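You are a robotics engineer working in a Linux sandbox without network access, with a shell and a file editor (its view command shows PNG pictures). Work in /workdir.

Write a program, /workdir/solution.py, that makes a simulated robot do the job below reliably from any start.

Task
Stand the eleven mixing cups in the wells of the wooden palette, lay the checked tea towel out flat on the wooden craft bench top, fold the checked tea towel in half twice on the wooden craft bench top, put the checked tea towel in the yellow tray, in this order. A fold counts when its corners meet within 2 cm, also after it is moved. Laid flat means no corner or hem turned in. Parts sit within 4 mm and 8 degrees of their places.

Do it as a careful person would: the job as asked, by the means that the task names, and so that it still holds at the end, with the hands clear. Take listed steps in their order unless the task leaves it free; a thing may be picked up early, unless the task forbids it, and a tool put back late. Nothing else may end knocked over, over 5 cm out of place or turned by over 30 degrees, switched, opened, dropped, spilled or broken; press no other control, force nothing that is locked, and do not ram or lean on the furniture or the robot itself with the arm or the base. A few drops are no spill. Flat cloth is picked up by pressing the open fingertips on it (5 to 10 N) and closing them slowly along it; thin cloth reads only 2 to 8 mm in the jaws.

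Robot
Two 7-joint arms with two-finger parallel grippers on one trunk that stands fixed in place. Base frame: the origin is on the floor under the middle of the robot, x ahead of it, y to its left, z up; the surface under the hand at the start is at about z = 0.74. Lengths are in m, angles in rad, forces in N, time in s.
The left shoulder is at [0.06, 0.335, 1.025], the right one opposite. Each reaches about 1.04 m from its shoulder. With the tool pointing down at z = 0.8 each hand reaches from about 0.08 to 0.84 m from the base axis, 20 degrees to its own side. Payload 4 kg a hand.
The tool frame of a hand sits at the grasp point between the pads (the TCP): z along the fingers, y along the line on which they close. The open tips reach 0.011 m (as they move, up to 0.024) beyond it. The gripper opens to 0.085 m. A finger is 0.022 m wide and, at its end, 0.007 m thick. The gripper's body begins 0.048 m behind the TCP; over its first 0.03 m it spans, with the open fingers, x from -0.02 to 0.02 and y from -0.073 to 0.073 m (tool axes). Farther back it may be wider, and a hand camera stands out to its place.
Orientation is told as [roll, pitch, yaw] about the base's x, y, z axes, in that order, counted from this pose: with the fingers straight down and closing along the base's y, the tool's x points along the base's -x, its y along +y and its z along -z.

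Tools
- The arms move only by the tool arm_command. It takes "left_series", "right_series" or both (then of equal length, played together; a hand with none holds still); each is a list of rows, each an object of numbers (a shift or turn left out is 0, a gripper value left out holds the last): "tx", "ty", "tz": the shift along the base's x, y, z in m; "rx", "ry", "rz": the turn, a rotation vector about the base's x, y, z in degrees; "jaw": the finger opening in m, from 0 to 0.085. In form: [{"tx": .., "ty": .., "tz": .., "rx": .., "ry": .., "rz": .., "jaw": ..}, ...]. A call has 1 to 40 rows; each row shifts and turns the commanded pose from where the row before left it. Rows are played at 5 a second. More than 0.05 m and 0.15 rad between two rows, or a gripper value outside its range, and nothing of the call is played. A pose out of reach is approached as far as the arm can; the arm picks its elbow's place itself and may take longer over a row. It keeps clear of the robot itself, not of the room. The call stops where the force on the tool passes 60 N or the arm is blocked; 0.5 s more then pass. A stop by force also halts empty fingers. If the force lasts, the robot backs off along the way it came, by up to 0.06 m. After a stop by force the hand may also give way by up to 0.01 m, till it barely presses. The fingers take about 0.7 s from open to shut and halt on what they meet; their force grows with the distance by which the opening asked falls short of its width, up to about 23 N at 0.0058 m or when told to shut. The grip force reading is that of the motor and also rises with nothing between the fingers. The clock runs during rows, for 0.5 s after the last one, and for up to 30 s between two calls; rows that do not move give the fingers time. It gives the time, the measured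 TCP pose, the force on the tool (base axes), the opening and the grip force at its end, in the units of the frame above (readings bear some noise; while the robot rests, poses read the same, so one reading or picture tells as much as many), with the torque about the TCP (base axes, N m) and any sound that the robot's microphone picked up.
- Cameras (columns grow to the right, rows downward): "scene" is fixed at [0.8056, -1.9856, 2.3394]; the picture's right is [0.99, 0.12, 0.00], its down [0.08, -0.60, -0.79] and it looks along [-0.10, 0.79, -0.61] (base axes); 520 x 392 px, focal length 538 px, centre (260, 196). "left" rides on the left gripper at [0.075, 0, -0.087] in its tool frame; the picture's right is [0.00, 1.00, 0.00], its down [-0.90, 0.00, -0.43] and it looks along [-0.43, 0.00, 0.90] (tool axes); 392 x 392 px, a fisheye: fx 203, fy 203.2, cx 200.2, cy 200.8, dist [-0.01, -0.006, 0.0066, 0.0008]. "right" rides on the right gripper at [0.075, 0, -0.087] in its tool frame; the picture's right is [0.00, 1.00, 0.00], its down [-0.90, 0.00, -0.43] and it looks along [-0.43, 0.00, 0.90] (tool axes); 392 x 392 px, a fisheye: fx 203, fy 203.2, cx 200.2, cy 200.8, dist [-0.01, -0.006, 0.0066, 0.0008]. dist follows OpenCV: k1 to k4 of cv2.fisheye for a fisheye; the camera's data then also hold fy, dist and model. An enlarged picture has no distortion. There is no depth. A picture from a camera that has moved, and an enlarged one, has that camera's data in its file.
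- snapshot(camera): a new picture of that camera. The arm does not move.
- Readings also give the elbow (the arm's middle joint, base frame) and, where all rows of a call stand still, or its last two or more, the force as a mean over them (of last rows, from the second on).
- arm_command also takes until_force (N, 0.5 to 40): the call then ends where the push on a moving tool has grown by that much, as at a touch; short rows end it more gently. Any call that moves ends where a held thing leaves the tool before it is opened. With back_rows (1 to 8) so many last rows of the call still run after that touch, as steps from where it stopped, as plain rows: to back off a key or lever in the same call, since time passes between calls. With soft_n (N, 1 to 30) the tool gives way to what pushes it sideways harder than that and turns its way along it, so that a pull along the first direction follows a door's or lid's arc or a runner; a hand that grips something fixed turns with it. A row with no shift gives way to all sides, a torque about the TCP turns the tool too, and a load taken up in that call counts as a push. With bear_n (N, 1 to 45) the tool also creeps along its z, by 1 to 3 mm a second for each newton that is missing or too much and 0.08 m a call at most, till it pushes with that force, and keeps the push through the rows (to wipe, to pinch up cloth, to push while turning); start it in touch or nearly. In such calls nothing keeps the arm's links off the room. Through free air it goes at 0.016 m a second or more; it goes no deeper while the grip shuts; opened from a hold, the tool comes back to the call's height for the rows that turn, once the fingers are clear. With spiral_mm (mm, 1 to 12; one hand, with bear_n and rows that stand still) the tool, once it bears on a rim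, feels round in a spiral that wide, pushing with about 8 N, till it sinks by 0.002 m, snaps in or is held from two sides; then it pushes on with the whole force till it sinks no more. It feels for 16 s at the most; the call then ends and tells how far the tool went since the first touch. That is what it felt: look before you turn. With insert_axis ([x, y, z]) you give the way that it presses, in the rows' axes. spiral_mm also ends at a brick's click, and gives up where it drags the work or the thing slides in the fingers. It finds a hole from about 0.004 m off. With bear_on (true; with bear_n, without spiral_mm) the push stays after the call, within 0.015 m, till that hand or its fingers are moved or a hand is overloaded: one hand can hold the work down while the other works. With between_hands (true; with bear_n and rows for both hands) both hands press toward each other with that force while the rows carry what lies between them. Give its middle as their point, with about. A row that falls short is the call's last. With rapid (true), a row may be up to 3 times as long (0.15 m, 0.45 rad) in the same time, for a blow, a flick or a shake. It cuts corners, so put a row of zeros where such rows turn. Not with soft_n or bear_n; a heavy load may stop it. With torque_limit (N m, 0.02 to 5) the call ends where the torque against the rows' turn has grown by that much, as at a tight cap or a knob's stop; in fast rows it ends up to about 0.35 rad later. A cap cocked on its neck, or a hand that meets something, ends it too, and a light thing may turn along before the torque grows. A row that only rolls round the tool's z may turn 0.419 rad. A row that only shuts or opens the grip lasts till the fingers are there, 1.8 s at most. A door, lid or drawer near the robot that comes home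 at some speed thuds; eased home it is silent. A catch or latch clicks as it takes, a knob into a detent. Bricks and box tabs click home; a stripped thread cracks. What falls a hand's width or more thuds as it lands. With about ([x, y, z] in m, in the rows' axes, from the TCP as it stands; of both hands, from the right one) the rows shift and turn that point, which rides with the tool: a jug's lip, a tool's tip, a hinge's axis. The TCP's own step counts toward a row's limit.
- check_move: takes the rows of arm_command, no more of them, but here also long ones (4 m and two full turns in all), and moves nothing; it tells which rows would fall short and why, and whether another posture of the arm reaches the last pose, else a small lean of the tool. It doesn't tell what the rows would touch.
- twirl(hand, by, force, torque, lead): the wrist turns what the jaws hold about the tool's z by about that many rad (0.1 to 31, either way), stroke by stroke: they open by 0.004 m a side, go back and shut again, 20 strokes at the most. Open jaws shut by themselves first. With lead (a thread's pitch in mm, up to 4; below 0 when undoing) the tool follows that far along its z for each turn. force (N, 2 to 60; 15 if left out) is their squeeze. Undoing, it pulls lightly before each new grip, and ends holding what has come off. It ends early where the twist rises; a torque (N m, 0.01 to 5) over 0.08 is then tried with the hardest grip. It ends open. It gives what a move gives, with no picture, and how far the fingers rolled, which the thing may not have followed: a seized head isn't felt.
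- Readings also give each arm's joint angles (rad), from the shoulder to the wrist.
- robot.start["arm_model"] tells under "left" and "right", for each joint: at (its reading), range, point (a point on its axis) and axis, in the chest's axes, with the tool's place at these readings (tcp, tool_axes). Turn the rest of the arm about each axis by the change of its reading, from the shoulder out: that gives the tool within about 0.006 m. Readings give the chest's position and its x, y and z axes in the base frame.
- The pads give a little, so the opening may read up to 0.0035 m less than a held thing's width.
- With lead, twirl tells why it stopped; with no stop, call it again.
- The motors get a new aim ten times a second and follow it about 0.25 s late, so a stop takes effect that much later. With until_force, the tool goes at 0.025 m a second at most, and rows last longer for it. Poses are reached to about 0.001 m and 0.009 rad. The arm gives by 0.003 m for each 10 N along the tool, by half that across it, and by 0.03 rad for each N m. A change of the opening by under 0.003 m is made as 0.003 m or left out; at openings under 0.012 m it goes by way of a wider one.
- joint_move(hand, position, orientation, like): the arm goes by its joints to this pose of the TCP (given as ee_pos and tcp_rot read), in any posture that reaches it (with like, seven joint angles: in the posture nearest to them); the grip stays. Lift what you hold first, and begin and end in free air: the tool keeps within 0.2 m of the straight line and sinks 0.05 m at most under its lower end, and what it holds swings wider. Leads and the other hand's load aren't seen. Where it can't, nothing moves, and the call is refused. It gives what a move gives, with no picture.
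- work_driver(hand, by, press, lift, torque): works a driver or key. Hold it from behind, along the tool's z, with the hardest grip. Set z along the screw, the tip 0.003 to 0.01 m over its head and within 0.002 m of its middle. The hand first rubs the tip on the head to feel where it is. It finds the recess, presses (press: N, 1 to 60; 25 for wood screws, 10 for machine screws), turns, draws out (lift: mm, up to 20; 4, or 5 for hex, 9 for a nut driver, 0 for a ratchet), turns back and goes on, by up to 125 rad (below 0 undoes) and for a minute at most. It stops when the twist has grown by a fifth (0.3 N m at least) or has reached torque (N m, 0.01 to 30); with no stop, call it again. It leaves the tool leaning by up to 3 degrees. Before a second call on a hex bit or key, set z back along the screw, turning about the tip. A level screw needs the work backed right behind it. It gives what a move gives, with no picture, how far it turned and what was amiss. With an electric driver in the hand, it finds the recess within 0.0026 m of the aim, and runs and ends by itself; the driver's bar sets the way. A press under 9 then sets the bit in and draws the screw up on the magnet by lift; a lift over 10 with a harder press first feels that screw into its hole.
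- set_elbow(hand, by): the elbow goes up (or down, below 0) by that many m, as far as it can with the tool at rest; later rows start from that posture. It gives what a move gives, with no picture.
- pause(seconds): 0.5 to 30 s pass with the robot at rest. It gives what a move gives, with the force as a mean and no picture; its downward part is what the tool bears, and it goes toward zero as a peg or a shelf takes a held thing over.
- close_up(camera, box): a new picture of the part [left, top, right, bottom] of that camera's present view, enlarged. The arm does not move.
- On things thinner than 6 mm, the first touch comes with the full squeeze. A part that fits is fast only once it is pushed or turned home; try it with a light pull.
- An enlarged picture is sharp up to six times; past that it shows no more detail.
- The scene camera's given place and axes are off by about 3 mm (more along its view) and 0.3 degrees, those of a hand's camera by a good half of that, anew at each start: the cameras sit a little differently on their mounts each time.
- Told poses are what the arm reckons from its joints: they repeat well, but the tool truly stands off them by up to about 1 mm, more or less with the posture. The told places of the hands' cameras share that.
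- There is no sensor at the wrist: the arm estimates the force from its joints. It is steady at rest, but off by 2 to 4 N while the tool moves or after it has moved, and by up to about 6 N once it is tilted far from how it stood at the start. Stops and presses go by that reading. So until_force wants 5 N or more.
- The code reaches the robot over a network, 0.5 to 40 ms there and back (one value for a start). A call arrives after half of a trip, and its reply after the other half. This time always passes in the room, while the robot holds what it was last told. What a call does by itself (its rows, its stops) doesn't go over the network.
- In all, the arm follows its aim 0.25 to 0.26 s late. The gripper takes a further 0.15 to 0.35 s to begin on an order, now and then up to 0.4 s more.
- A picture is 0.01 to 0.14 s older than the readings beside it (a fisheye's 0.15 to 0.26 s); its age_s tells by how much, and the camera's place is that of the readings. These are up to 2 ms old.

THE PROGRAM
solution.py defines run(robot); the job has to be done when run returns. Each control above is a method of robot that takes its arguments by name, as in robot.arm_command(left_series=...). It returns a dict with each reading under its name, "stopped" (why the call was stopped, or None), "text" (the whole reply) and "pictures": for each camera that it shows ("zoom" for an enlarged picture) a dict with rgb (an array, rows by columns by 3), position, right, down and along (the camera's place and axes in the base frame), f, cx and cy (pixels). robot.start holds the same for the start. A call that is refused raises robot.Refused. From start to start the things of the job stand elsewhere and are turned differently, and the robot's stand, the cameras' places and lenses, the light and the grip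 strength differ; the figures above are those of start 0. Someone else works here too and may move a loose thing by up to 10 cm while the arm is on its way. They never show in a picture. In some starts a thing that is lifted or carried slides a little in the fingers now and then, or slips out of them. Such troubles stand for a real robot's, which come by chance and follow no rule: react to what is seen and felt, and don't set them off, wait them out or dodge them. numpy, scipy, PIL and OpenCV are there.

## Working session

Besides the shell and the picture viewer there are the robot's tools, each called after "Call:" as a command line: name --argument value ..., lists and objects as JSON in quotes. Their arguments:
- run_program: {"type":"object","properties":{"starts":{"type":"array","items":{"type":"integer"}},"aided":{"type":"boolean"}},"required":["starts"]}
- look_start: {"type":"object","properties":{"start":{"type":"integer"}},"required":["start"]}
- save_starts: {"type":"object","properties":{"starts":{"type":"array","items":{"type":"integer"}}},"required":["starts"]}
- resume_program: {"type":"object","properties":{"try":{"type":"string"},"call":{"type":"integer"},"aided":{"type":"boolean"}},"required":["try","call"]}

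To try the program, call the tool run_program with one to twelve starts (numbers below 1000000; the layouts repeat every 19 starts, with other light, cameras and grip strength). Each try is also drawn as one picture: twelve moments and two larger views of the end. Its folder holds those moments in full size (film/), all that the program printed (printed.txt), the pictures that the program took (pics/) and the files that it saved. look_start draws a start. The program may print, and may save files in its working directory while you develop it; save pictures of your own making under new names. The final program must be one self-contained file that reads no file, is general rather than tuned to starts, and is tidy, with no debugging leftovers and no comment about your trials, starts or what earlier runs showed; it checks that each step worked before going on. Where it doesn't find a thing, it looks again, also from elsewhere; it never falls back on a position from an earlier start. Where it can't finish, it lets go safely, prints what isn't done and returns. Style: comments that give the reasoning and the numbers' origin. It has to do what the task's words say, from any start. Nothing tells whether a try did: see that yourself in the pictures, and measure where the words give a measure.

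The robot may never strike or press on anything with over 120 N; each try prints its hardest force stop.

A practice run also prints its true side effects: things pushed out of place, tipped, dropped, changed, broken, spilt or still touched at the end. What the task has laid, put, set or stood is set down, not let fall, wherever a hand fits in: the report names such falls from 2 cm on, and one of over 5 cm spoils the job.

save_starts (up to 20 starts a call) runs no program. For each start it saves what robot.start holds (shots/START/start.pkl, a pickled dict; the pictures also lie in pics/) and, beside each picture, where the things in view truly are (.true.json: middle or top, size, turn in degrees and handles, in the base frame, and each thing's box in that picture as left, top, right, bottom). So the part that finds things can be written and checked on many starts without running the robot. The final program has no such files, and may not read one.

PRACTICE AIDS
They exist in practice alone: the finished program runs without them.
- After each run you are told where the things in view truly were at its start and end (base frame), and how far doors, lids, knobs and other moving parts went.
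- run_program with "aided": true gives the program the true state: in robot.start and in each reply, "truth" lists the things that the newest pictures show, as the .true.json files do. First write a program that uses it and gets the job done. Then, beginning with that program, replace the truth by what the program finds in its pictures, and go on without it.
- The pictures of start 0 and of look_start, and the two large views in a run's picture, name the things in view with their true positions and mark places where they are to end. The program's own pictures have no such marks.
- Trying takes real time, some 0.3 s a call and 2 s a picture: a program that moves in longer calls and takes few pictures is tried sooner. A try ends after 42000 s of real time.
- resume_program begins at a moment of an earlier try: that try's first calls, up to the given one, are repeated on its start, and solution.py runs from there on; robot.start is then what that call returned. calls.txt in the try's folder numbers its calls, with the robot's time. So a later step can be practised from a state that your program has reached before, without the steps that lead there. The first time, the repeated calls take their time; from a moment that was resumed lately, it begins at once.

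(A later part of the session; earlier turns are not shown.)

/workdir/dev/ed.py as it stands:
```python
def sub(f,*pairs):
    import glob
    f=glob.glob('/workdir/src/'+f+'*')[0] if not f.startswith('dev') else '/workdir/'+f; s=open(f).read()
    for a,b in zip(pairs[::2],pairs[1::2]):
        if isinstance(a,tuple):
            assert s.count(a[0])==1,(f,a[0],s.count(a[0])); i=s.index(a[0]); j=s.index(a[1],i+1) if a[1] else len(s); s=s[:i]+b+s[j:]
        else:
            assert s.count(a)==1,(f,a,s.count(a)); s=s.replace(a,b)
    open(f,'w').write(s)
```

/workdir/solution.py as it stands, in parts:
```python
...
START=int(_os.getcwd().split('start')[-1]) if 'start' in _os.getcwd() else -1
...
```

Call:
run_program --starts '[1,6,8,13,18,20,25,26,32,35,40,43]' --aided true

```text
start 1: the program ran to its end; ended at 166 s after 108 calls; force stops 0; side effects: towel tray was pushed out of place; picture: runs/008_start1/film.png
truly, at the start (base frame, m): mixing cup middle [0.463, -0.306, 0.764], turned 117.0 degrees; mixing cup middle [0.418, -0.397, 0.764], turned -90.0 degrees; mixing cup middle [0.418, -0.463, 0.764], turned -90.0 degrees; mixing cup middle [0.416, -0.52, 0.764], turned 84.0 degrees; mixing cup middle [0.608, -0.579, 0.758], turned -169.0 degrees; mixing cup middle [0.474, -0.43, 0.764], turned -90.0 degrees; mixing cup middle [0.474, -0.496, 0.764], turned -90.0 degrees; mixing cup middle [0.355, -0.315, 0.756], turned -91.0 degrees; mixing cup middle [0.53, -0.397, 0.764], turned -90.0 degrees; mixing cup middle [0.53, -0.463, 0.764], turned -90.0 degrees; mixing cup middle [0.53, -0.529, 0.764], turned -90.0 degrees; checked tea towel middle [0.646, -0.134, 0.757], its own corners [[0.622, -0.179, 0.741], [0.564,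 -0.06, 0.741], [0.603, -0.065, 0.759], [0.772, -0.184, 0.741]], 29% lying open; wooden craft bench top top [0.745, -0.105, 0.74], turned -90.0 degrees; towel tray top [0.544, 0.139, 0.744], turned -90.0 degrees; yellow tray middle [0.544, 0.139, 0.752], turned -90.0 degrees; cup board middle [0.56, -0.43, 0.748], turned -90.0 degrees
truly, at the end (base frame, m): mixing cup middle [0.463, -0.306, 0.764], turned 117.0 degrees; mixing cup middle [0.418, -0.397, 0.764], turned -90.0 degrees; mixing cup middle [0.418, -0.463, 0.764], turned -90.0 degrees; mixing cup middle [0.416, -0.52, 0.764], turned 84.0 degrees; mixing cup middle [0.608, -0.579, 0.758], turned -169.0 degrees; mixing cup middle [0.474, -0.43, 0.764], turned -90.0 degrees; mixing cup middle [0.474, -0.496, 0.764], turned -90.0 degrees; mixing cup middle [0.355, -0.315, 0.756], turned -91.0 degrees; mixing cup middle [0.53, -0.397, 0.764], turned -90.0 degrees; mixing cup middle [0.53, -0.463, 0.764], turned -90.0 degrees; mixing cup middle [0.53, -0.529, 0.764], turned -90.0 degrees; checked tea towel middle [0.457, -0.042, 0.751], its own corners [[0.6, -0.157, 0.741], [0.544, 0.044, 0.754], [0.441, 0.142, 0.749], [0.45, -0.191, 0.741]], 32% lying open; wooden craft bench top top [0.745, -0.105, 0.74], turned -90.0 degrees; towel tray top [0.543, 0.327, 0.744], turned -90.0 degrees; cup board middle [0.56, -0.43, 0.748], turned -90.0 degrees; wooden palette middle [0.65, -0.43, 0.758], turned -90.0 degrees

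start 6: the program ran to its end; ended at 209 s after 146 calls; force stops 0; side effects: towel tray was pushed out of place; picture: runs/008_start6/film.png
truly, at the start (base frame, m): mixing cup middle [0.37, -0.241, 0.758], turned -164.0 degrees; mixing cup middle [0.418, -0.297, 0.764], turned -90.0 degrees; mixing cup middle [0.429, -0.344, 0.764], turned -93.0 degrees; mixing cup middle [0.418, -0.429, 0.764], turned -90.0 degrees; mixing cup middle [0.476, -0.244, 0.764], turned -93.0 degrees; mixing cup middle [0.474, -0.33, 0.764], turned -90.0 degrees; mixing cup middle [0.474, -0.396, 0.764], turned -90.0 degrees; mixing cup middle [0.459, -0.493, 0.756], turned 177.0 degrees; mixing cup middle [0.53, -0.297, 0.764], turned -90.0 degrees; mixing cup middle [0.53, -0.363, 0.764], turned -90.0 degrees; mixing cup middle [0.53, -0.429, 0.764], turned -90.0 degrees; checked tea towel middle [0.577, -0.058, 0.756], its own corners [[0.531, -0.104, 0.741], [0.517, 0.024, 0.741], [0.614, 0.052, 0.741], [0.62, -0.138, 0.741]], 29% lying open; wooden craft bench top top [0.745, -0.005, 0.74], turned -90.0 degrees; towel tray top [0.552, 0.279, 0.744], turned -86.0 degrees; yellow tray middle [0.552, 0.279, 0.752], turned -86.0 degrees; cup board middle [0.56, -0.33, 0.748], turned -90.0 degrees
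truly, at the end (base frame, m): mixing cup middle [0.37, -0.241, 0.758], turned -164.0 degrees; mixing cup middle [0.418, -0.297, 0.764], turned -90.0 degrees; mixing cup middle [0.429, -0.344, 0.764], turned -93.0 degrees; mixing cup middle [0.418, -0.429, 0.764], turned -90.0 degrees; mixing cup middle [0.476, -0.244, 0.764], turned -93.0 degrees; mixing cup middle [0.474, -0.33, 0.764], turned -90.0 degrees; mixing cup middle [0.474, -0.396, 0.764], turned -90.0 degrees; mixing cup middle [0.459, -0.493, 0.756], turned 177.0 degrees; mixing cup middle [0.53, -0.297, 0.764], turned -90.0 degrees; mixing cup middle [0.53, -0.363, 0.764], turned -90.0 degrees; mixing cup middle [0.53, -0.429, 0.764], turned -90.0 degrees; checked tea towel middle [0.546, 0.067, 0.742], its own corners [[0.441, -0.133, 0.741], [0.451, 0.255, 0.741], [0.686, 0.263, 0.741], [0.683, -0.129, 0.741]], 88% lying open; wooden craft bench top top [0.745, -0.005, 0.74], turned -90.0 degrees; towel tray top [0.553, 0.437, 0.744], turned -86.0 degrees; cup board middle [0.56, -0.33, 0.748], turned -90.0 degrees; wooden palette middle [0.65, -0.33, 0.758], turned -90.0 degrees

start 8: the program ran to its end; ended at 188 s after 127 calls; force stops 0; side effects: towel tray was pushed out of place; picture: runs/008_start8/film.png
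truly, at the start (base frame, m): mixing cup middle [0.413, -0.396, 0.764], turned -87.0 degrees; mixing cup middle [0.418, -0.447, 0.764], turned -90.0 degrees; mixing cup middle [0.418, -0.513, 0.764], turned -90.0 degrees; mixing cup middle [0.418, -0.579, 0.764], turned -90.0 degrees; mixing cup middle [0.474, -0.414, 0.764], turned -90.0 degrees; mixing cup middle [0.474, -0.48, 0.764], turned -90.0 degrees; mixing cup middle [0.474, -0.546, 0.764], turned -90.0 degrees; mixing cup middle [0.539, -0.359, 0.764], turned 171.0 degrees; mixing cup middle [0.534, -0.467, 0.764], turned -54.0 degrees; mixing cup middle [0.469, -0.598, 0.764], turned -20.0 degrees; mixing cup middle [0.53, -0.579, 0.764], turned -90.0 degrees; checked tea towel middle [0.652, -0.197, 0.759], its own corners [[0.615, -0.238, 0.741], [0.587, -0.115, 0.741], [0.631, -0.101, 0.741], [0.739, -0.264, 0.741]], 32% lying open; towel tray top [0.614, 0.079, 0.744], turned -119.0 degrees; cup board middle [0.56, -0.48, 0.748], turned -90.0 degrees; wooden palette middle [0.65, -0.48, 0.758], turned -90.0 degrees; yellow tray middle [0.614, 0.079, 0.752], turned -119.0 degrees
truly, at the end (base frame, m): mixing cup middle [0.413, -0.396, 0.764], turned -87.0 degrees; mixing cup middle [0.418, -0.447, 0.764], turned -90.0 degrees; mixing cup middle [0.418, -0.513, 0.764], turned -90.0 degrees; mixing cup middle [0.418, -0.579, 0.764], turned -90.0 degrees; mixing cup middle [0.474, -0.414, 0.764], turned -90.0 degrees; mixing cup middle [0.474, -0.48, 0.764], turned -90.0 degrees; mixing cup middle [0.474, -0.546, 0.764], turned -90.0 degrees; mixing cup middle [0.539, -0.359, 0.764], turned 171.0 degrees; mixing cup middle [0.534, -0.467, 0.764], turned -54.0 degrees; mixing cup middle [0.469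, -0.598, 0.764], turned -20.0 degrees; mixing cup middle [0.53, -0.579, 0.764], turned -90.0 degrees; checked tea towel middle [0.62, -0.103, 0.746], its own corners [[0.453, -0.181, 0.741], [0.689, 0.114, 0.741], [0.511, -0.005, 0.741], [0.676, -0.314, 0.741]], 53% lying open; wooden craft bench top top [0.745, -0.155, 0.74], turned -90.0 degrees; towel tray top [0.614, 0.324, 0.744], turned -119.0 degrees; cup board middle [0.56, -0.48, 0.748], turned -90.0 degrees; wooden palette middle [0.65, -0.48, 0.758], turned -90.0 degrees

start 13: the program ran to its end; ended at 187 s after 127 calls; force stops 0; side effects: towel tray was pushed out of place; picture: runs/008_start13/film.png
truly, at the start (base frame, m): mixing cup middle [0.249, -0.314, 0.764], turned -139.0 degrees; mixing cup middle [0.268, -0.397, 0.764], turned -90.0 degrees; mixing cup middle [0.268, -0.463, 0.764], turned -90.0 degrees; mixing cup middle [0.268, -0.529, 0.764], turned -90.0 degrees; mixing cup middle [0.323, -0.343, 0.764], turned 157.0 degrees; mixing cup middle [0.324, -0.43, 0.764], turned -90.0 degrees; mixing cup middle [0.324, -0.496, 0.764], turned -90.0 degrees; mixing cup middle [0.432, -0.261, 0.756], turned -3.0 degrees; mixing cup middle [0.38, -0.397, 0.764], turned -90.0 degrees; mixing cup middle [0.379, -0.476, 0.764], turned 79.0 degrees; mixing cup middle [0.38, -0.529, 0.764], turned -90.0 degrees; checked tea towel middle [0.49, -0.088, 0.756], its own corners [[0.463, -0.129, 0.741], [0.426, -0.006, 0.741], [0.456, 0.018, 0.75], [0.61, -0.179, 0.741]], 30% lying open; wooden craft bench top top [0.595, -0.105, 0.74], turned -90.0 degrees; towel tray top [0.453, 0.175, 0.744], turned -99.0 degrees; wooden palette middle [0.5, -0.43, 0.758], turned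 -90.0 degrees; cup board middle [0.41, -0.43, 0.748], turned -90.0 degrees
truly, at the end (base frame, m): mixing cup middle [0.249, -0.314, 0.764], turned -139.0 degrees; mixing cup middle [0.268, -0.397, 0.764], turned -90.0 degrees; mixing cup middle [0.268, -0.463, 0.764], turned -90.0 degrees; mixing cup middle [0.268, -0.529, 0.764], turned -90.0 degrees; mixing cup middle [0.323, -0.343, 0.764], turned 157.0 degrees; mixing cup middle [0.324, -0.43, 0.764], turned -90.0 degrees; mixing cup middle [0.324, -0.496, 0.764], turned -90.0 degrees; mixing cup middle [0.432, -0.261, 0.756], turned -3.0 degrees; mixing cup middle [0.38, -0.397, 0.764], turned -90.0 degrees; mixing cup middle [0.379, -0.476, 0.764], turned 79.0 degrees; mixing cup middle [0.38, -0.529, 0.764], turned -90.0 degrees; checked tea towel middle [0.587, -0.039, 0.745], its own corners [[0.411, -0.122, 0.741], [0.639, 0.149, 0.741], [0.494, 0.063, 0.741], [0.64, -0.24, 0.741]], 58% lying open; wooden craft bench top top [0.595, -0.105, 0.74], turned -90.0 degrees; towel tray top [0.453, 0.347, 0.744], turned -99.0 degrees; cup board middle [0.41, -0.43, 0.748], turned -90.0 degrees; wooden palette middle [0.5, -0.43, 0.758], turned -90.0 degrees

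start 18: the program ran to its end; ended at 189 s after 125 calls; force stops 0; side effects: towel tray was pushed out of place; picture: runs/008_start18/film.png
truly, at the start (base frame, m): mixing cup middle [0.318, -0.281, 0.764], turned -90.0 degrees; mixing cup middle [0.318, -0.347, 0.764], turned -90.0 degrees; mixing cup middle [0.293, -0.404, 0.764], turned 103.0 degrees; mixing cup middle [0.256, -0.49, 0.756], turned 91.0 degrees; mixing cup middle [0.374, -0.314, 0.764], turned -90.0 degrees; mixing cup middle [0.374, -0.38, 0.764], turned -90.0 degrees; mixing cup middle [0.37, -0.488, 0.764], turned -123.0 degrees; mixing cup middle [0.43, -0.281, 0.764], turned -90.0 degrees; mixing cup middle [0.43, -0.347, 0.764], turned -90.0 degrees; mixing cup middle [0.43, -0.413, 0.764], turned -90.0 degrees; mixing cup middle [0.43, -0.479, 0.764], turned -90.0 degrees; checked tea towel middle [0.485, -0.006, 0.756], its own corners [[0.465, -0.048, 0.741], [0.43, 0.086, 0.741], [0.453, 0.09, 0.757], [0.607, -0.096, 0.741]], 28% lying open; wooden craft bench top top [0.645, -0.055, 0.74], turned -90.0 degrees; towel tray top [0.488, 0.254, 0.744], turned -74.0 degrees; yellow tray middle [0.488, 0.254, 0.752], turned -74.0 degrees; cup board middle [0.46, -0.38, 0.748], turned -90.0 degrees
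truly, at the end (base frame, m): mixing cup middle [0.318, -0.281, 0.764], turned -90.0 degrees; mixing cup middle [0.318, -0.347, 0.764], turned -90.0 degrees; mixing cup middle [0.293, -0.404, 0.764], turned 103.0 degrees; mixing cup middle [0.256, -0.49, 0.756], turned 91.0 degrees; mixing cup middle [0.374, -0.314, 0.764], turned -90.0 degrees; mixing cup middle [0.374, -0.38, 0.764], turned -90.0 degrees; mixing cup middle [0.37, -0.488, 0.764], turned -123.0 degrees; mixing cup middle [0.43, -0.281, 0.764], turned -90.0 degrees; mixing cup middle [0.43, -0.347, 0.764], turned -90.0 degrees; mixing cup middle [0.43, -0.413, 0.764], turned -90.0 degrees; mixing cup middle [0.43, -0.479, 0.764], turned -90.0 degrees; checked tea towel middle [0.473, 0.027, 0.742], its own corners [[0.318, 0.185, 0.741], [0.659, 0.146, 0.741], [0.649, -0.128, 0.741], [0.333, -0.105, 0.742]], 90% lying open; wooden craft bench top top [0.645, -0.055, 0.74], turned -90.0 degrees; towel tray top [0.488, 0.408, 0.744], turned -74.0 degrees; cup board middle [0.46, -0.38, 0.748], turned -90.0 degrees; wooden palette middle [0.55, -0.38, 0.758], turned -90.0 degrees

start 20: the program ran to its end; ended at 235 s after 216 calls; force stops 0; side effects: none; picture: runs/008_start20/film.png
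truly, at the start (base frame, m): mixing cup middle [0.463, -0.306, 0.764], turned 117.0 degrees; mixing cup middle [0.418, -0.397, 0.764], turned -90.0 degrees; mixing cup middle [0.418, -0.463, 0.764], turned -90.0 degrees; mixing cup middle [0.416, -0.52, 0.764], turned 84.0 degrees; mixing cup middle [0.608, -0.579, 0.758], turned -169.0 degrees; mixing cup middle [0.474, -0.43, 0.764], turned -90.0 degrees; mixing cup middle [0.474, -0.496, 0.764], turned -90.0 degrees; mixing cup middle [0.355, -0.315, 0.756], turned -91.0 degrees; mixing cup middle [0.53, -0.397, 0.764], turned -90.0 degrees; mixing cup middle [0.53, -0.463, 0.764], turned -90.0 degrees; mixing cup middle [0.53, -0.529, 0.764], turned -90.0 degrees; checked tea towel middle [0.646, -0.134, 0.757], its own corners [[0.622, -0.179, 0.741], [0.564, -0.061, 0.741], [0.603, -0.065, 0.759], [0.772, -0.184, 0.741]], 29% lying open; wooden craft bench top top [0.745, -0.105, 0.74], turned -90.0 degrees; towel tray top [0.544, 0.139, 0.744], turned -90.0 degrees; cup board middle [0.56, -0.43, 0.748], turned -90.0 degrees; wooden palette middle [0.65, -0.43, 0.758], turned -90.0 degrees
truly, at the end (base frame, m): mixing cup middle [0.65, -0.43, 0.769], turned 115.0 degrees; mixing cup middle [0.649, -0.378, 0.769], turned -90.0 degrees; mixing cup middle [0.602, -0.508, 0.769], turned -119.0 degrees; mixing cup middle [0.601, -0.457, 0.769], turned 83.0 degrees; mixing cup middle [0.601, -0.404, 0.769], turned -168.0 degrees; mixing cup middle [0.697, -0.352, 0.769], turned -91.0 degrees; mixing cup middle [0.649, -0.482, 0.769], turned -90.0 degrees; mixing cup middle [0.601, -0.353, 0.769], turned 0.0 degrees; mixing cup middle [0.698, -0.508, 0.769], turned -90.0 degrees; mixing cup middle [0.697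, -0.456, 0.769], turned -91.0 degrees; mixing cup middle [0.697, -0.404, 0.769], turned -90.0 degrees; checked tea towel middle [0.646, -0.134, 0.757], its own corners [[0.622, -0.179, 0.741], [0.564, -0.061, 0.741], [0.603, -0.065, 0.759], [0.772, -0.184, 0.741]], 29% lying open; wooden craft bench top top [0.745, -0.105, 0.74], turned -90.0 degrees; towel tray top [0.544, 0.139, 0.744], turned -90.0 degrees; cup board middle [0.56, -0.43, 0.748], turned -90.0 degrees; wooden palette middle [0.65, -0.43, 0.758], turned -90.0 degrees

start 25: the program ran to its end; ended at 212 s after 203 calls; force stops 0; side effects: none; picture: runs/008_start25/film.png
truly, at the start (base frame, m): mixing cup middle [0.37, -0.241, 0.758], turned -164.0 degrees; mixing cup middle [0.418, -0.297, 0.764], turned -90.0 degrees; mixing cup middle [0.429, -0.344, 0.764], turned -93.0 degrees; mixing cup middle [0.418, -0.429, 0.764], turned -90.0 degrees; mixing cup middle [0.476, -0.244, 0.764], turned -93.0 degrees; mixing cup middle [0.474, -0.33, 0.764], turned -90.0 degrees; mixing cup middle [0.474, -0.396, 0.764], turned -90.0 degrees; mixing cup middle [0.459, -0.493, 0.756], turned 177.0 degrees; mixing cup middle [0.53, -0.297, 0.764], turned -90.0 degrees; mixing cup middle [0.53, -0.363, 0.764], turned -90.0 degrees; mixing cup middle [0.53, -0.429, 0.764], turned -90.0 degrees; checked tea towel middle [0.577, -0.058, 0.756], its own corners [[0.531, -0.104, 0.741], [0.517, 0.024, 0.741], [0.614, 0.053, 0.741], [0.62, -0.137, 0.741]], 29% lying open; wooden craft bench top top [0.745, -0.005, 0.74], turned -90.0 degrees; towel tray top [0.552, 0.28, 0.744], turned -86.0 degrees; cup board middle [0.56, -0.33, 0.748], turned -90.0 degrees; yellow tray middle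 [0.552, 0.28, 0.752], turned -86.0 degrees
truly, at the end (base frame, m): mixing cup middle [0.603, -0.251, 0.769], turned 108.0 degrees; mixing cup middle [0.603, -0.407, 0.769], turned -90.0 degrees; mixing cup middle [0.651, -0.277, 0.769], turned -47.0 degrees; mixing cup middle [0.603, -0.355, 0.769], turned -89.0 degrees; mixing cup middle [0.698, -0.251, 0.769], turned -94.0 degrees; mixing cup middle [0.651, -0.381, 0.769], turned -90.0 degrees; mixing cup middle [0.65, -0.329, 0.769], turned -90.0 degrees; mixing cup middle [0.603, -0.303, 0.769], turned -146.0 degrees; mixing cup middle [0.699, -0.406, 0.769], turned -91.0 degrees; mixing cup middle [0.699, -0.354, 0.769], turned -90.0 degrees; mixing cup middle [0.698, -0.303, 0.769], turned -90.0 degrees; checked tea towel middle [0.577, -0.058, 0.756], its own corners [[0.531, -0.104, 0.741], [0.517, 0.024, 0.741], [0.614, 0.053, 0.741], [0.62, -0.137, 0.741]], 29% lying open; wooden craft bench top top [0.745, -0.005, 0.74], turned -90.0 degrees; towel tray top [0.552, 0.28, 0.744], turned -86.0 degrees; cup board middle [0.56, -0.33, 0.748], turned -90.0 degrees; wooden palette middle [0.65, -0.33, 0.758], turned -90.0 degrees

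start 26: the program ran to its end; ended at 312 s after 279 calls; force stops 0; side effects: none; picture: runs/008_start26/film.png
truly, at the start (base frame, m): mixing cup middle [0.345, -0.265, 0.756], turned -15.0 degrees; mixing cup middle [0.306, -0.384, 0.756], turned -84.0 degrees; mixing cup middle [0.302, -0.48, 0.756], turned 67.0 degrees; mixing cup middle [0.345, -0.532, 0.764], turned -67.0 degrees; mixing cup middle [0.447, -0.341, 0.764], turned -95.0 degrees; mixing cup middle [0.402, -0.417, 0.764], turned 132.0 degrees; mixing cup middle [0.424, -0.496, 0.764], turned -90.0 degrees; mixing cup middle [0.473, -0.281, 0.758], turned -147.0 degrees; mixing cup middle [0.48, -0.397, 0.764], turned -90.0 degrees; mixing cup middle [0.48, -0.463, 0.764], turned -90.0 degrees; mixing cup middle [0.48, -0.529, 0.764], turned -90.0 degrees; checked tea towel middle [0.537, -0.111, 0.758], its own corners [[0.526, -0.122, 0.741], [0.477, -0.033, 0.741], [0.52, -0.011, 0.749], [0.627, -0.195, 0.741]], 30% lying open; wooden craft bench top top [0.695, -0.105, 0.74], turned -90.0 degrees; towel tray top [0.548, 0.223, 0.744], turned -116.0 degrees; cup board middle [0.51, -0.43, 0.748], turned -90.0 degrees; wooden palette middle [0.6, -0.43, 0.758], turned -90.0 degrees
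truly, at the end (base frame, m): mixing cup middle [0.551, -0.456, 0.771], turned 101.0 degrees; mixing cup middle [0.552, -0.404, 0.769], turned 67.0 degrees; mixing cup middle [0.552, -0.352, 0.769], turned 100.0 degrees; mixing cup middle [0.6, -0.379, 0.769], turned -68.0 degrees; mixing cup middle [0.648, -0.352, 0.769], turned -101.0 degrees; mixing cup middle [0.599, -0.431, 0.769], turned 133.0 degrees; mixing cup middle [0.599, -0.483, 0.769], turned -90.0 degrees; mixing cup middle [0.552, -0.508, 0.769], turned 36.0 degrees; mixing cup middle [0.648, -0.509, 0.769], turned -90.0 degrees; mixing cup middle [0.648, -0.456, 0.769], turned -90.0 degrees; mixing cup middle [0.648, -0.404, 0.769], turned -90.0 degrees; checked tea towel middle [0.537, -0.111, 0.758], its own corners [[0.526, -0.122, 0.741], [0.477, -0.033, 0.741], [0.52, -0.011, 0.749], [0.627, -0.195, 0.741]], 30% lying open; wooden craft bench top top [0.695, -0.105, 0.74], turned -90.0 degrees; towel tray top [0.548, 0.223, 0.744], turned -116.0 degrees; cup board middle [0.51, -0.43, 0.748], turned -90.0 degrees; wooden palette middle [0.6, -0.43, 0.758], turned -90.0 degrees

start 32: the program ran to its end; ended at 212 s after 207 calls; force stops 0; side effects: none; picture: runs/008_start32/film.png
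truly, at the start (base frame, m): mixing cup middle [0.249, -0.314, 0.764], turned -139.0 degrees; mixing cup middle [0.268, -0.397, 0.764], turned -90.0 degrees; mixing cup middle [0.268, -0.463, 0.764], turned -90.0 degrees; mixing cup middle [0.268, -0.529, 0.764], turned -90.0 degrees; mixing cup middle [0.323, -0.343, 0.764], turned 157.0 degrees; mixing cup middle [0.324, -0.43, 0.764], turned -90.0 degrees; mixing cup middle [0.324, -0.496, 0.764], turned -90.0 degrees; mixing cup middle [0.432, -0.26, 0.756], turned -3.0 degrees; mixing cup middle [0.38, -0.397, 0.764], turned -90.0 degrees; mixing cup middle [0.379, -0.476, 0.764], turned 79.0 degrees; mixing cup middle [0.38, -0.529, 0.764], turned -90.0 degrees; checked tea towel middle [0.49, -0.087, 0.756], its own corners [[0.463, -0.129, 0.741], [0.426, -0.006, 0.741], [0.456, 0.018, 0.75], [0.61, -0.179, 0.741]], 30% lying open; wooden craft bench top top [0.595, -0.105, 0.74], turned -90.0 degrees; towel tray top [0.453, 0.175, 0.744], turned -99.0 degrees; yellow tray middle [0.453, 0.175, 0.752], turned -99.0 degrees; wooden palette middle [0.5, -0.43, 0.758], turned -90.0 degrees
truly, at the end (base frame, m): mixing cup middle [0.453, -0.403, 0.769], turned -142.0 degrees; mixing cup middle [0.452, -0.455, 0.769], turned -90.0 degrees; mixing cup middle [0.452, -0.507, 0.769], turned -90.0 degrees; mixing cup middle [0.5, -0.377, 0.769], turned -90.0 degrees; mixing cup middle [0.5, -0.43, 0.769], turned 156.0 degrees; mixing cup middle [0.5, -0.482, 0.769], turned -100.0 degrees; mixing cup middle [0.548, -0.352, 0.769], turned -90.0 degrees; mixing cup middle [0.452, -0.351, 0.769], turned 180.0 degrees; mixing cup middle [0.548, -0.456, 0.769], turned -91.0 degrees; mixing cup middle [0.547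, -0.405, 0.769], turned 76.0 degrees; mixing cup middle [0.548, -0.508, 0.769], turned -43.0 degrees; checked tea towel middle [0.49, -0.087, 0.756], its own corners [[0.463, -0.129, 0.741], [0.426, -0.006, 0.741], [0.456, 0.018, 0.75], [0.61, -0.179, 0.741]], 30% lying open; wooden craft bench top top [0.595, -0.105, 0.74], turned -90.0 degrees; towel tray top [0.453, 0.175, 0.744], turned -99.0 degrees; cup board middle [0.41, -0.43, 0.748], turned -90.0 degrees; wooden palette middle [0.5, -0.43, 0.758], turned -90.0 degrees

start 35: the program ran to its end; ended at 19 s after 9 calls; force stops 0; side effects: none; picture: runs/008_start35/film.png
truly, at the start (base frame, m): mixing cup middle [0.206, -0.328, 0.756], turned -88.0 degrees; mixing cup middle [0.268, -0.397, 0.764], turned -90.0 degrees; mixing cup middle [0.247, -0.505, 0.764], turned -130.0 degrees; mixing cup middle [0.384, -0.521, 0.764], turned 14.0 degrees; mixing cup middle [0.316, -0.333, 0.764], turned 92.0 degrees; mixing cup middle [0.324, -0.43, 0.764], turned -90.0 degrees; mixing cup middle [0.324, -0.496, 0.764], turned -90.0 degrees; mixing cup middle [0.38, -0.331, 0.764], turned -90.0 degrees; mixing cup middle [0.38, -0.397, 0.764], turned -90.0 degrees; mixing cup middle [0.38, -0.463, 0.764], turned -90.0 degrees; mixing cup middle [0.322, -0.547, 0.764], turned 3.0 degrees; checked tea towel middle [0.484, -0.094, 0.758], its own corners [[0.461, -0.133, 0.741], [0.429, 0.01, 0.741], [0.45, 0.005, 0.747], [0.591, -0.185, 0.741]], 31% lying open; wooden craft bench top top [0.595, -0.105, 0.74], turned -90.0 degrees; towel tray top [0.371, 0.213, 0.744], turned -83.0 degrees; wooden palette middle [0.5, -0.43, 0.758], turned -90.0 degrees; cup board middle [0.41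, -0.43, 0.748], turned -90.0 degrees
truly, at the end (base frame, m): mixing cup middle [0.206, -0.328, 0.756], turned -88.0 degrees; mixing cup middle [0.268, -0.397, 0.764], turned -90.0 degrees; mixing cup middle [0.247, -0.505, 0.764], turned -130.0 degrees; mixing cup middle [0.384, -0.521, 0.764], turned 14.0 degrees; mixing cup middle [0.316, -0.333, 0.764], turned 92.0 degrees; mixing cup middle [0.324, -0.43, 0.764], turned -90.0 degrees; mixing cup middle [0.324, -0.496, 0.764], turned -90.0 degrees; mixing cup middle [0.38, -0.331, 0.764], turned -90.0 degrees; mixing cup middle [0.38, -0.397, 0.764], turned -90.0 degrees; mixing cup middle [0.38, -0.463, 0.764], turned -90.0 degrees; mixing cup middle [0.322, -0.547, 0.764], turned 3.0 degrees; checked tea towel middle [0.484, -0.094, 0.758], its own corners [[0.461, -0.133, 0.741], [0.429, 0.01, 0.741], [0.45, 0.005, 0.747], [0.591, -0.185, 0.741]], 31% lying open; wooden craft bench top top [0.595, -0.105, 0.74], turned -90.0 degrees; towel tray top [0.371, 0.213, 0.744], turned -83.0 degrees; cup board middle [0.41, -0.43, 0.748], turned -90.0 degrees; yellow tray middle [0.371, 0.213, 0.752], turned -83.0 degrees

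start 40: the program ran to its end; ended at 130 s after 103 calls; force stops 0; side effects: none; picture: runs/008_start40/film.png
truly, at the start (base frame, m): mixing cup middle [0.368, -0.381, 0.764], turned -90.0 degrees; mixing cup middle [0.368, -0.447, 0.764], turned -90.0 degrees; mixing cup middle [0.336, -0.522, 0.764], turned 130.0 degrees; mixing cup middle [0.368, -0.579, 0.764], turned -90.0 degrees; mixing cup middle [0.424, -0.414, 0.764], turned -90.0 degrees; mixing cup middle [0.424, -0.48, 0.764], turned -90.0 degrees; mixing cup middle [0.424, -0.546, 0.764], turned -90.0 degrees; mixing cup middle [0.427, -0.349, 0.764], turned -12.0 degrees; mixing cup middle [0.48, -0.447, 0.764], turned -90.0 degrees; mixing cup middle [0.48, -0.513, 0.764], turned -90.0 degrees; mixing cup middle [0.474, -0.596, 0.764], turned -4.0 degrees; checked tea towel middle [0.599, -0.192, 0.761], its own corners [[0.572, -0.221, 0.741], [0.534, -0.13, 0.776], [0.591, -0.073, 0.741], [0.679, -0.294, 0.741]], 28% lying open; wooden craft bench top top [0.695, -0.155, 0.74], turned -90.0 degrees; towel tray top [0.519, 0.185, 0.744], turned -82.0 degrees; cup board middle [0.51, -0.48, 0.748], turned -90.0 degrees; wooden palette middle [0.6, -0.48, 0.758], turned -90.0 degrees
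truly, at the end (base frame, m): mixing cup middle [0.368, -0.381, 0.764], turned -90.0 degrees; mixing cup middle [0.368, -0.447, 0.764], turned -90.0 degrees; mixing cup middle [0.336, -0.522, 0.764], turned 130.0 degrees; mixing cup middle [0.368, -0.579, 0.764], turned -90.0 degrees; mixing cup middle [0.424, -0.414, 0.764], turned -90.0 degrees; mixing cup middle [0.424, -0.48, 0.764], turned -90.0 degrees; mixing cup middle [0.424, -0.546, 0.764], turned -90.0 degrees; mixing cup middle [0.427, -0.349, 0.764], turned -12.0 degrees; mixing cup middle [0.48, -0.447, 0.764], turned -90.0 degrees; mixing cup middle [0.48, -0.513, 0.764], turned -90.0 degrees; mixing cup middle [0.474, -0.596, 0.764], turned -4.0 degrees; checked tea towel middle [0.571, -0.131, 0.76], its own corners [[0.577, -0.216, 0.741], [0.507, -0.146, 0.75], [0.47, -0.046, 0.741], [0.646, -0.094, 0.741]], 27% lying open; wooden craft bench top top [0.695, -0.155, 0.74], turned -90.0 degrees; towel tray top [0.519, 0.185, 0.744], turned -82.0 degrees; yellow tray middle [0.519, 0.185, 0.752], turned -82.0 degrees; cup board middle [0.51, -0.48, 0.748], turned -90.0 degrees

start 43: the program ran to its end; ended at 126 s after 103 calls; force stops 0; side effects: none; picture: runs/008_start43/film.png
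truly, at the start (base frame, m): mixing cup middle [0.368, -0.331, 0.764], turned -90.0 degrees; mixing cup middle [0.368, -0.397, 0.764], turned -90.0 degrees; mixing cup middle [0.336, -0.478, 0.764], turned -91.0 degrees; mixing cup middle [0.368, -0.529, 0.764], turned -90.0 degrees; mixing cup middle [0.422, -0.309, 0.764], turned -26.0 degrees; mixing cup middle [0.428, -0.379, 0.764], turned -16.0 degrees; mixing cup middle [0.416, -0.549, 0.764], turned 102.0 degrees; mixing cup middle [0.48, -0.331, 0.764], turned -90.0 degrees; mixing cup middle [0.48, -0.397, 0.764], turned -90.0 degrees; mixing cup middle [0.417, -0.488, 0.764], turned 96.0 degrees; mixing cup middle [0.48, -0.529, 0.764], turned -90.0 degrees; checked tea towel middle [0.54, -0.084, 0.758], its own corners [[0.523, -0.113, 0.741], [0.479, 0.004, 0.741], [0.54, 0.028, 0.741], [0.642, -0.193, 0.741]], 28% lying open; wooden craft bench top top [0.695, -0.105, 0.74], turned -90.0 degrees; towel tray top [0.502, 0.22, 0.744], turned -77.0 degrees; yellow tray middle [0.502, 0.22, 0.752], turned -77.0 degrees; cup board middle [0.51, -0.43, 0.748], turned -90.0 degrees
truly, at the end (base frame, m): mixing cup middle [0.368, -0.331, 0.764], turned -90.0 degrees; mixing cup middle [0.368, -0.397, 0.764], turned -90.0 degrees; mixing cup middle [0.336, -0.478, 0.764], turned -91.0 degrees; mixing cup middle [0.368, -0.529, 0.764], turned -90.0 degrees; mixing cup middle [0.422, -0.309, 0.764], turned -26.0 degrees; mixing cup middle [0.428, -0.379, 0.764], turned -16.0 degrees; mixing cup middle [0.416, -0.549, 0.764], turned 102.0 degrees; mixing cup middle [0.48, -0.331, 0.764], turned -90.0 degrees; mixing cup middle [0.48, -0.397, 0.764], turned -90.0 degrees; mixing cup middle [0.417,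 -0.488, 0.764], turned 96.0 degrees; mixing cup middle [0.48, -0.529, 0.764], turned -90.0 degrees; checked tea towel middle [0.525, -0.132, 0.752], its own corners [[0.445, -0.113, 0.758], [0.388, -0.053, 0.742], [0.665, -0.026, 0.741], [0.618, -0.207, 0.741]], 41% lying open; wooden craft bench top top [0.695, -0.105, 0.74], turned -90.0 degrees; towel tray top [0.502, 0.22, 0.744], turned -77.0 degrees; cup board middle [0.51, -0.43, 0.748], turned -90.0 degrees; wooden palette middle [0.6, -0.43, 0.758], turned -90.0 degrees
```

```bash
cd /workdir
grep -h RESULT runs/008_start4[03]/log.txt | cut -c1-60; for s in 20 25 26 32 35; do echo == $s; grep "wells\|mount\|TROUBLE\|spiral\|Trouble" runs/008_start$s/log.txt | cut -c1-220; done; grep -A14 "tilt=[1-9]" runs/008_start26/log.txt | grep -v "as was asked" | cut -c1-190 | sed -n 12,40p
```

```text
[25 40s 352r] RESULT B 0.055 ok 0.002
[40 56s 529r] RESULT C 0.03 ok 0.002
[55 72s 706r] RESULT D 0.065 ok 0.0049
[70 94s 880r] RESULT B 0.055 ok 0.0049
[85 111s 1029r] RESULT C 0.05 ok 0.0029
[100 126s 1173r] RESULT D 0.065 ok 0.004
[25 41s 350r] RESULT B 0.055 ok 0.0032
[40 57s 582r] RESULT C 0.05 ok 0.0038
[55 74s 748r] RESULT D 0.065 ok 0.0038
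[70 90s 875r] RESULT B 0.055 ok 0.008
[85 107s 1010r] RESULT C 0.05 ok 0.0024
[100 122s 1172r] RESULT D 0.065 ok 0.0038
== 20
[15 21s 77r] wells [ 0.6488 -0.4304 90.2064  0.9898] 0.9507
[21 24s 95r] wells [ 0.6506 -0.4299 90.1326  1.0005] 0.9796
[21 24s 95r] mount error [-0.0003 -0.0009  0.001 ]
== 25
[15 21s 76r] wells [  0.6483  -0.327  -89.6689   1.0164] 0.9743
[21 24s 94r] wells [  0.6524  -0.3309 -90.09     1.0088] 0.9823
[21 24s 94r] mount error [ 0.002  -0.002  -0.0024]
== 26
[15 22s 75r] wells [  0.598   -0.4287 -90.0129   1.0017] 0.9888
[21 26s 93r] wells [  0.6014  -0.4314 -89.938    0.9952] 0.9898
[21 26s 93r] mount error [ 0.0013 -0.0017  0.0003]
[228 271s 1023r] TROUBLE the hand holds no cup
== 32
[15 21s 80r] wells [  0.4996  -0.4301 -90.3368   1.0027] 0.9831
[21 24s 98r] wells [  0.5004  -0.4302 -90.2458   1.0019] 0.9864
[21 24s 98r] mount error [ 0.0001 -0.0004 -0.0005]
[60 58s 243r] TROUBLE a finger met something on its way down to a cup
== 35
[9 19s 63r] END Trouble('the palette was not found')
[150 169s 664r]   holds 0.0366
[152 171s 670r]   in hand [ 0.0002 -0.0008 -0.0016] 87
[154 176s 696r]   in hand [-0.0003 -0.0018 -0.0019] 6
[155 179s 704r]   set down CupGrip(cup=Cup(centre=array([ 0.4371, -0.471 ,  0.7655]), tilt=6, towards=-90.0), heading=-90.0, lean=60, righted=0.0) [ 0.0007  0.0004 -0.0005  0.03   -0.2179 -0
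[160 184s 722r] take CupGrip(cup=Cup(centre=array([ 0.438, -0.472,  0.764]), tilt=0.0, towards=0.0), heading=0, lean=0, righted=0.0)
[163 189s 737r]   holds 0.0333
[165 190s 743r]   in hand [-0.0003 -0.0004 -0.0051] 0
[167 192s 754r]   in hand [-0.0008 -0.0004 -0.0048] 0
[168 193s 761r]   inserted [-0.0003 -0.      0.0038  0.2631 -0.1146 -0.0005] [ 0.5 -0.6  3.2]
[172 197s 774r] take CupGrip(cup=Cup(centre=array([ 0.306, -0.384,  0.756]), tilt=89, towards=186.0), heading=5.999999999999972, lean=-5, righted=0)
[175 202s 789r]   holds 0.0337
[177 203s 793r]   in hand [ 0.0051  0.0004 -0.0005] 89
[179 206s 806r]   in hand [-0.0011 -0.0047  0.    ] 89
[180 208s 813r]   set down CupGrip(cup=Cup(centre=array([ 0.4371, -0.471 ,  0.7667]), tilt=89, towards=90.00000000000003), heading=-90.0, lean=-5, righted=0.0) [ 0.0006 -0.0001  0.0005 -0.00
[185 213s 833r] take CupGrip(cup=Cup(centre=array([ 0.437, -0.471,  0.767]), tilt=88, towards=92.0), heading=92.0, lean=-20, righted=80)
[188 218s 847r]   holds 0.0337
[190 219s 853r]   in hand [-0.0003 -0.0059 -0.0005] 88
[192 225s 873r]   in hand [ 0.0005 -0.0003 -0.0052] 9
[193 227s 879r]   set down CupGrip(cup=Cup(centre=array([ 0.4371, -0.471 ,  0.766 ]), tilt=8, towards=-90.0), heading=-90.0, lean=60, righted=0.0) [ 0.     -0.0007  0.0006  0.117  -0.2752 -0
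[198 233s 895r] take CupGrip(cup=Cup(centre=array([ 0.438, -0.471,  0.764]), tilt=0.0, towards=0.0), heading=0, lean=0, righted=0.0)
[201 238s 907r]   holds 0.0329
[203 239s 914r]   in hand [ 0.0001 -0.0006 -0.0052] 0
[205 241s 921r]   in hand [ 0.0003 -0.0002 -0.0054] 0
[206 243s 929r]   inserted [-0.0001  0.0006 -0.0003  0.0233 -0.      0.1146] [-1.   0.6  1.2]
[212 249s 947r] take CupGrip(cup=Cup(centre=array([ 0.302, -0.48 ,  0.756]), tilt=86, towards=-203.0), heading=-23.0, lean=0, righted=0)
[215 254s 962r]   holds 0.0337
[217 255s 966r]   in hand [ 0.0079 -0.0023 -0.0003] 86
[219 258s 977r]   in hand [ 0.0011 -0.0085 -0.0007] 86
[220 260s 984r]   set down CupGrip(cup=Cup(centre=array([ 0.4371, -0.471 ,  0.7674]), tilt=86, towards=-270.0), heading=-90.0, lean=0, righted=0.0) [ 0.      0.     -0.0004  0.1261  0.1148 -
```

```bash
cd /workdir; for s in 1 6 8 13 18; do echo == $s; grep "==\|stretched\|TROUBLE\|lifted\|END\|sides" runs/008_start$s/log.txt | cut -c1-110; done; python3 dev/flow.py 0.55 $(for s in 1 6 8 13 18; do ls runs/008_start$s/v*.jpg; echo /; done)
```

```text
== 1
[29 37s 137r] == unravel
[35 50s 265r]   lifted [0.0025]
[48 71s 665r]   lifted [0.0037]
[50 77s 785r]   stretched 0.3681 [-0.8 -2.8  0.6] [-2.3  2.5  1.8]
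[60 88s 900r] == unravel
[66 100s 961r]   lifted [0.0019]
[79 120s 1210r]   lifted [0.0015]
[81 128s 1305r]   stretched 0.4508 [ 1.2 -2.7  1.3] [-1.2  5.1  1.9]
[96 146s 1530r]   lifted [0.0015]
[98 153s 1624r]   stretched 0.3306 [-0.8 -1.7  0.3] [-1.6  1.9 -0.5]
[108 166s 1737r] END OutOfTime()
== 6
[29 34s 124r] == unravel
[35 43s 233r]   lifted [0.0023]
[48 61s 489r]   lifted [0.002]
[50 68s 589r]   stretched 0.4768 [-0.4 -3.1  0.2] [ 1.4  3.9 -0.8]
[65 88s 834r]   lifted [0.002]
[67 93s 887r]   stretched 0.3421 [ 0.9 -2.1 -0.9] [-1.1  1.8 -0.2]
[78 104s 970r] == by hem
[82 114s 1036r]   lifted [0.0023, 0.0023]
[84 119s 1113r]   stretched 0.3591 [ 0.9 -2.5 -0.1] [-0.1  2.5 -0.9]
[95 128s 1197r] == by hem
[99 138s 1263r]   lifted [0.0023, 0.002]
[101 144s 1332r]   stretched 0.3576 [ 0.3 -3.2 -0.5] [-0.2  2.1 -0.6]
[112 155s 1437r] == by hem
[116 166s 1497r]   lifted [0.0023, 0.0017]
[118 171s 1550r]   stretched 0.3569 [ 0.1 -2.8  0.4] [-0.7  2.1  0. ]
[129 182s 1637r] == by hem
[133 191s 1685r]   lifted [0.0023, 0.002]
[135 197s 1743r]   stretched 0.3611 [ 2.3 -2.6  0. ] [-1.8  3.3  0.8]
[146 208s 1841r] END OutOfTime()
== 8
[31 38s 142r] == unravel
[37 52s 261r]   lifted [0.0067]
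[50 72s 580r]   lifted [0.002]
[52 79s 720r]   stretched 0.436 [ 0.2 -2.4 -0.4] [ 0.4  3.8 -0.2]
[67 98s 943r]   lifted [0.002]
[69 104s 1012r]   stretched 0.3655 [-0.3 -1.4  1. ] [ 2.4  2.1 -1.5]
[79 117s 1156r] == unravel
[85 128s 1239r]   lifted [0.0031]
[98 149s 1512r]   lifted [0.0025]
[100 157s 1630r]   stretched 0.3921 [ 0.5 -3.   1.1] [2.6 1.9 0.9]
[115 176s 1870r] TROUBLE stopped in row 2 (left hand): the held thing left the tool; the commanded pose is now
[127 188s 1926r] END OutOfTime()
== 13
[29 39s 140r] == unravel
[35 52s 245r]   lifted [0.0032]
[48 71s 603r]   lifted [0.0023]
[50 79s 738r]   stretched 0.4058 [ 0.5 -4.5  0.3] [-0.3  4.1 -0.4]
[65 96s 964r]   lifted [0.0023]
[67 102s 1066r]   stretched 0.3337 [0.3 1.  0.8] [0.9 0.7 0. ]
[67 102s 1066r] TROUBLE the right hand holds no cloth
[79 115s 1123r] == unravel
[85 127s 1214r]   lifted [0.0027]
[98 147s 1452r]   lifted [0.0115]
[100 156s 1552r]   stretched 0.4352 [ 0.  -3.2  1.4] [ 1.2  3.7 -0.6]
[115 174s 1712r] TROUBLE stopped in row 2 (left hand): the held thing left the tool; the commanded pose is now
[127 187s 1760r] END OutOfTime()
== 18
[27 35s 130r] == unravel
[33 52s 380r]   lifted [0.0029]
[46 71s 729r]   lifted [0.0019]
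[48 78s 820r]   stretched 0.4287 [ 1.2 -3.1 -2.1] [-3.3  5.4 -0.5]
[63 95s 997r]   lifted [0.0019]
[65 100s 1074r]   stretched 0.3251 [ 1.9 -2.8 -0.8] [-2.5  2.3  0.8]
[76 110s 1205r] == by hem
[80 120s 1266r] TROUBLE stopped in row 2 (left hand): the held thing left the tool; the commanded pose is now 
[92 131s 1336r] == by hem
[96 142s 1405r]   lifted [0.0024, 0.0024]
[98 149s 1474r]   stretched 0.263 [ 0.6 -2.  -2. ] [-3.   3.   1.4]
[109 161s 1556r] == by hem
[113 172s 1618r]   lifted [0.0019, 0.0019]
[115 177s 1661r]   stretched 0.266 [-0.8 -1.6  0.9] [-2.8  1.4 -1. ]
[125 189s 1749r] END OutOfTime()
(1241, 1673, 3)
```

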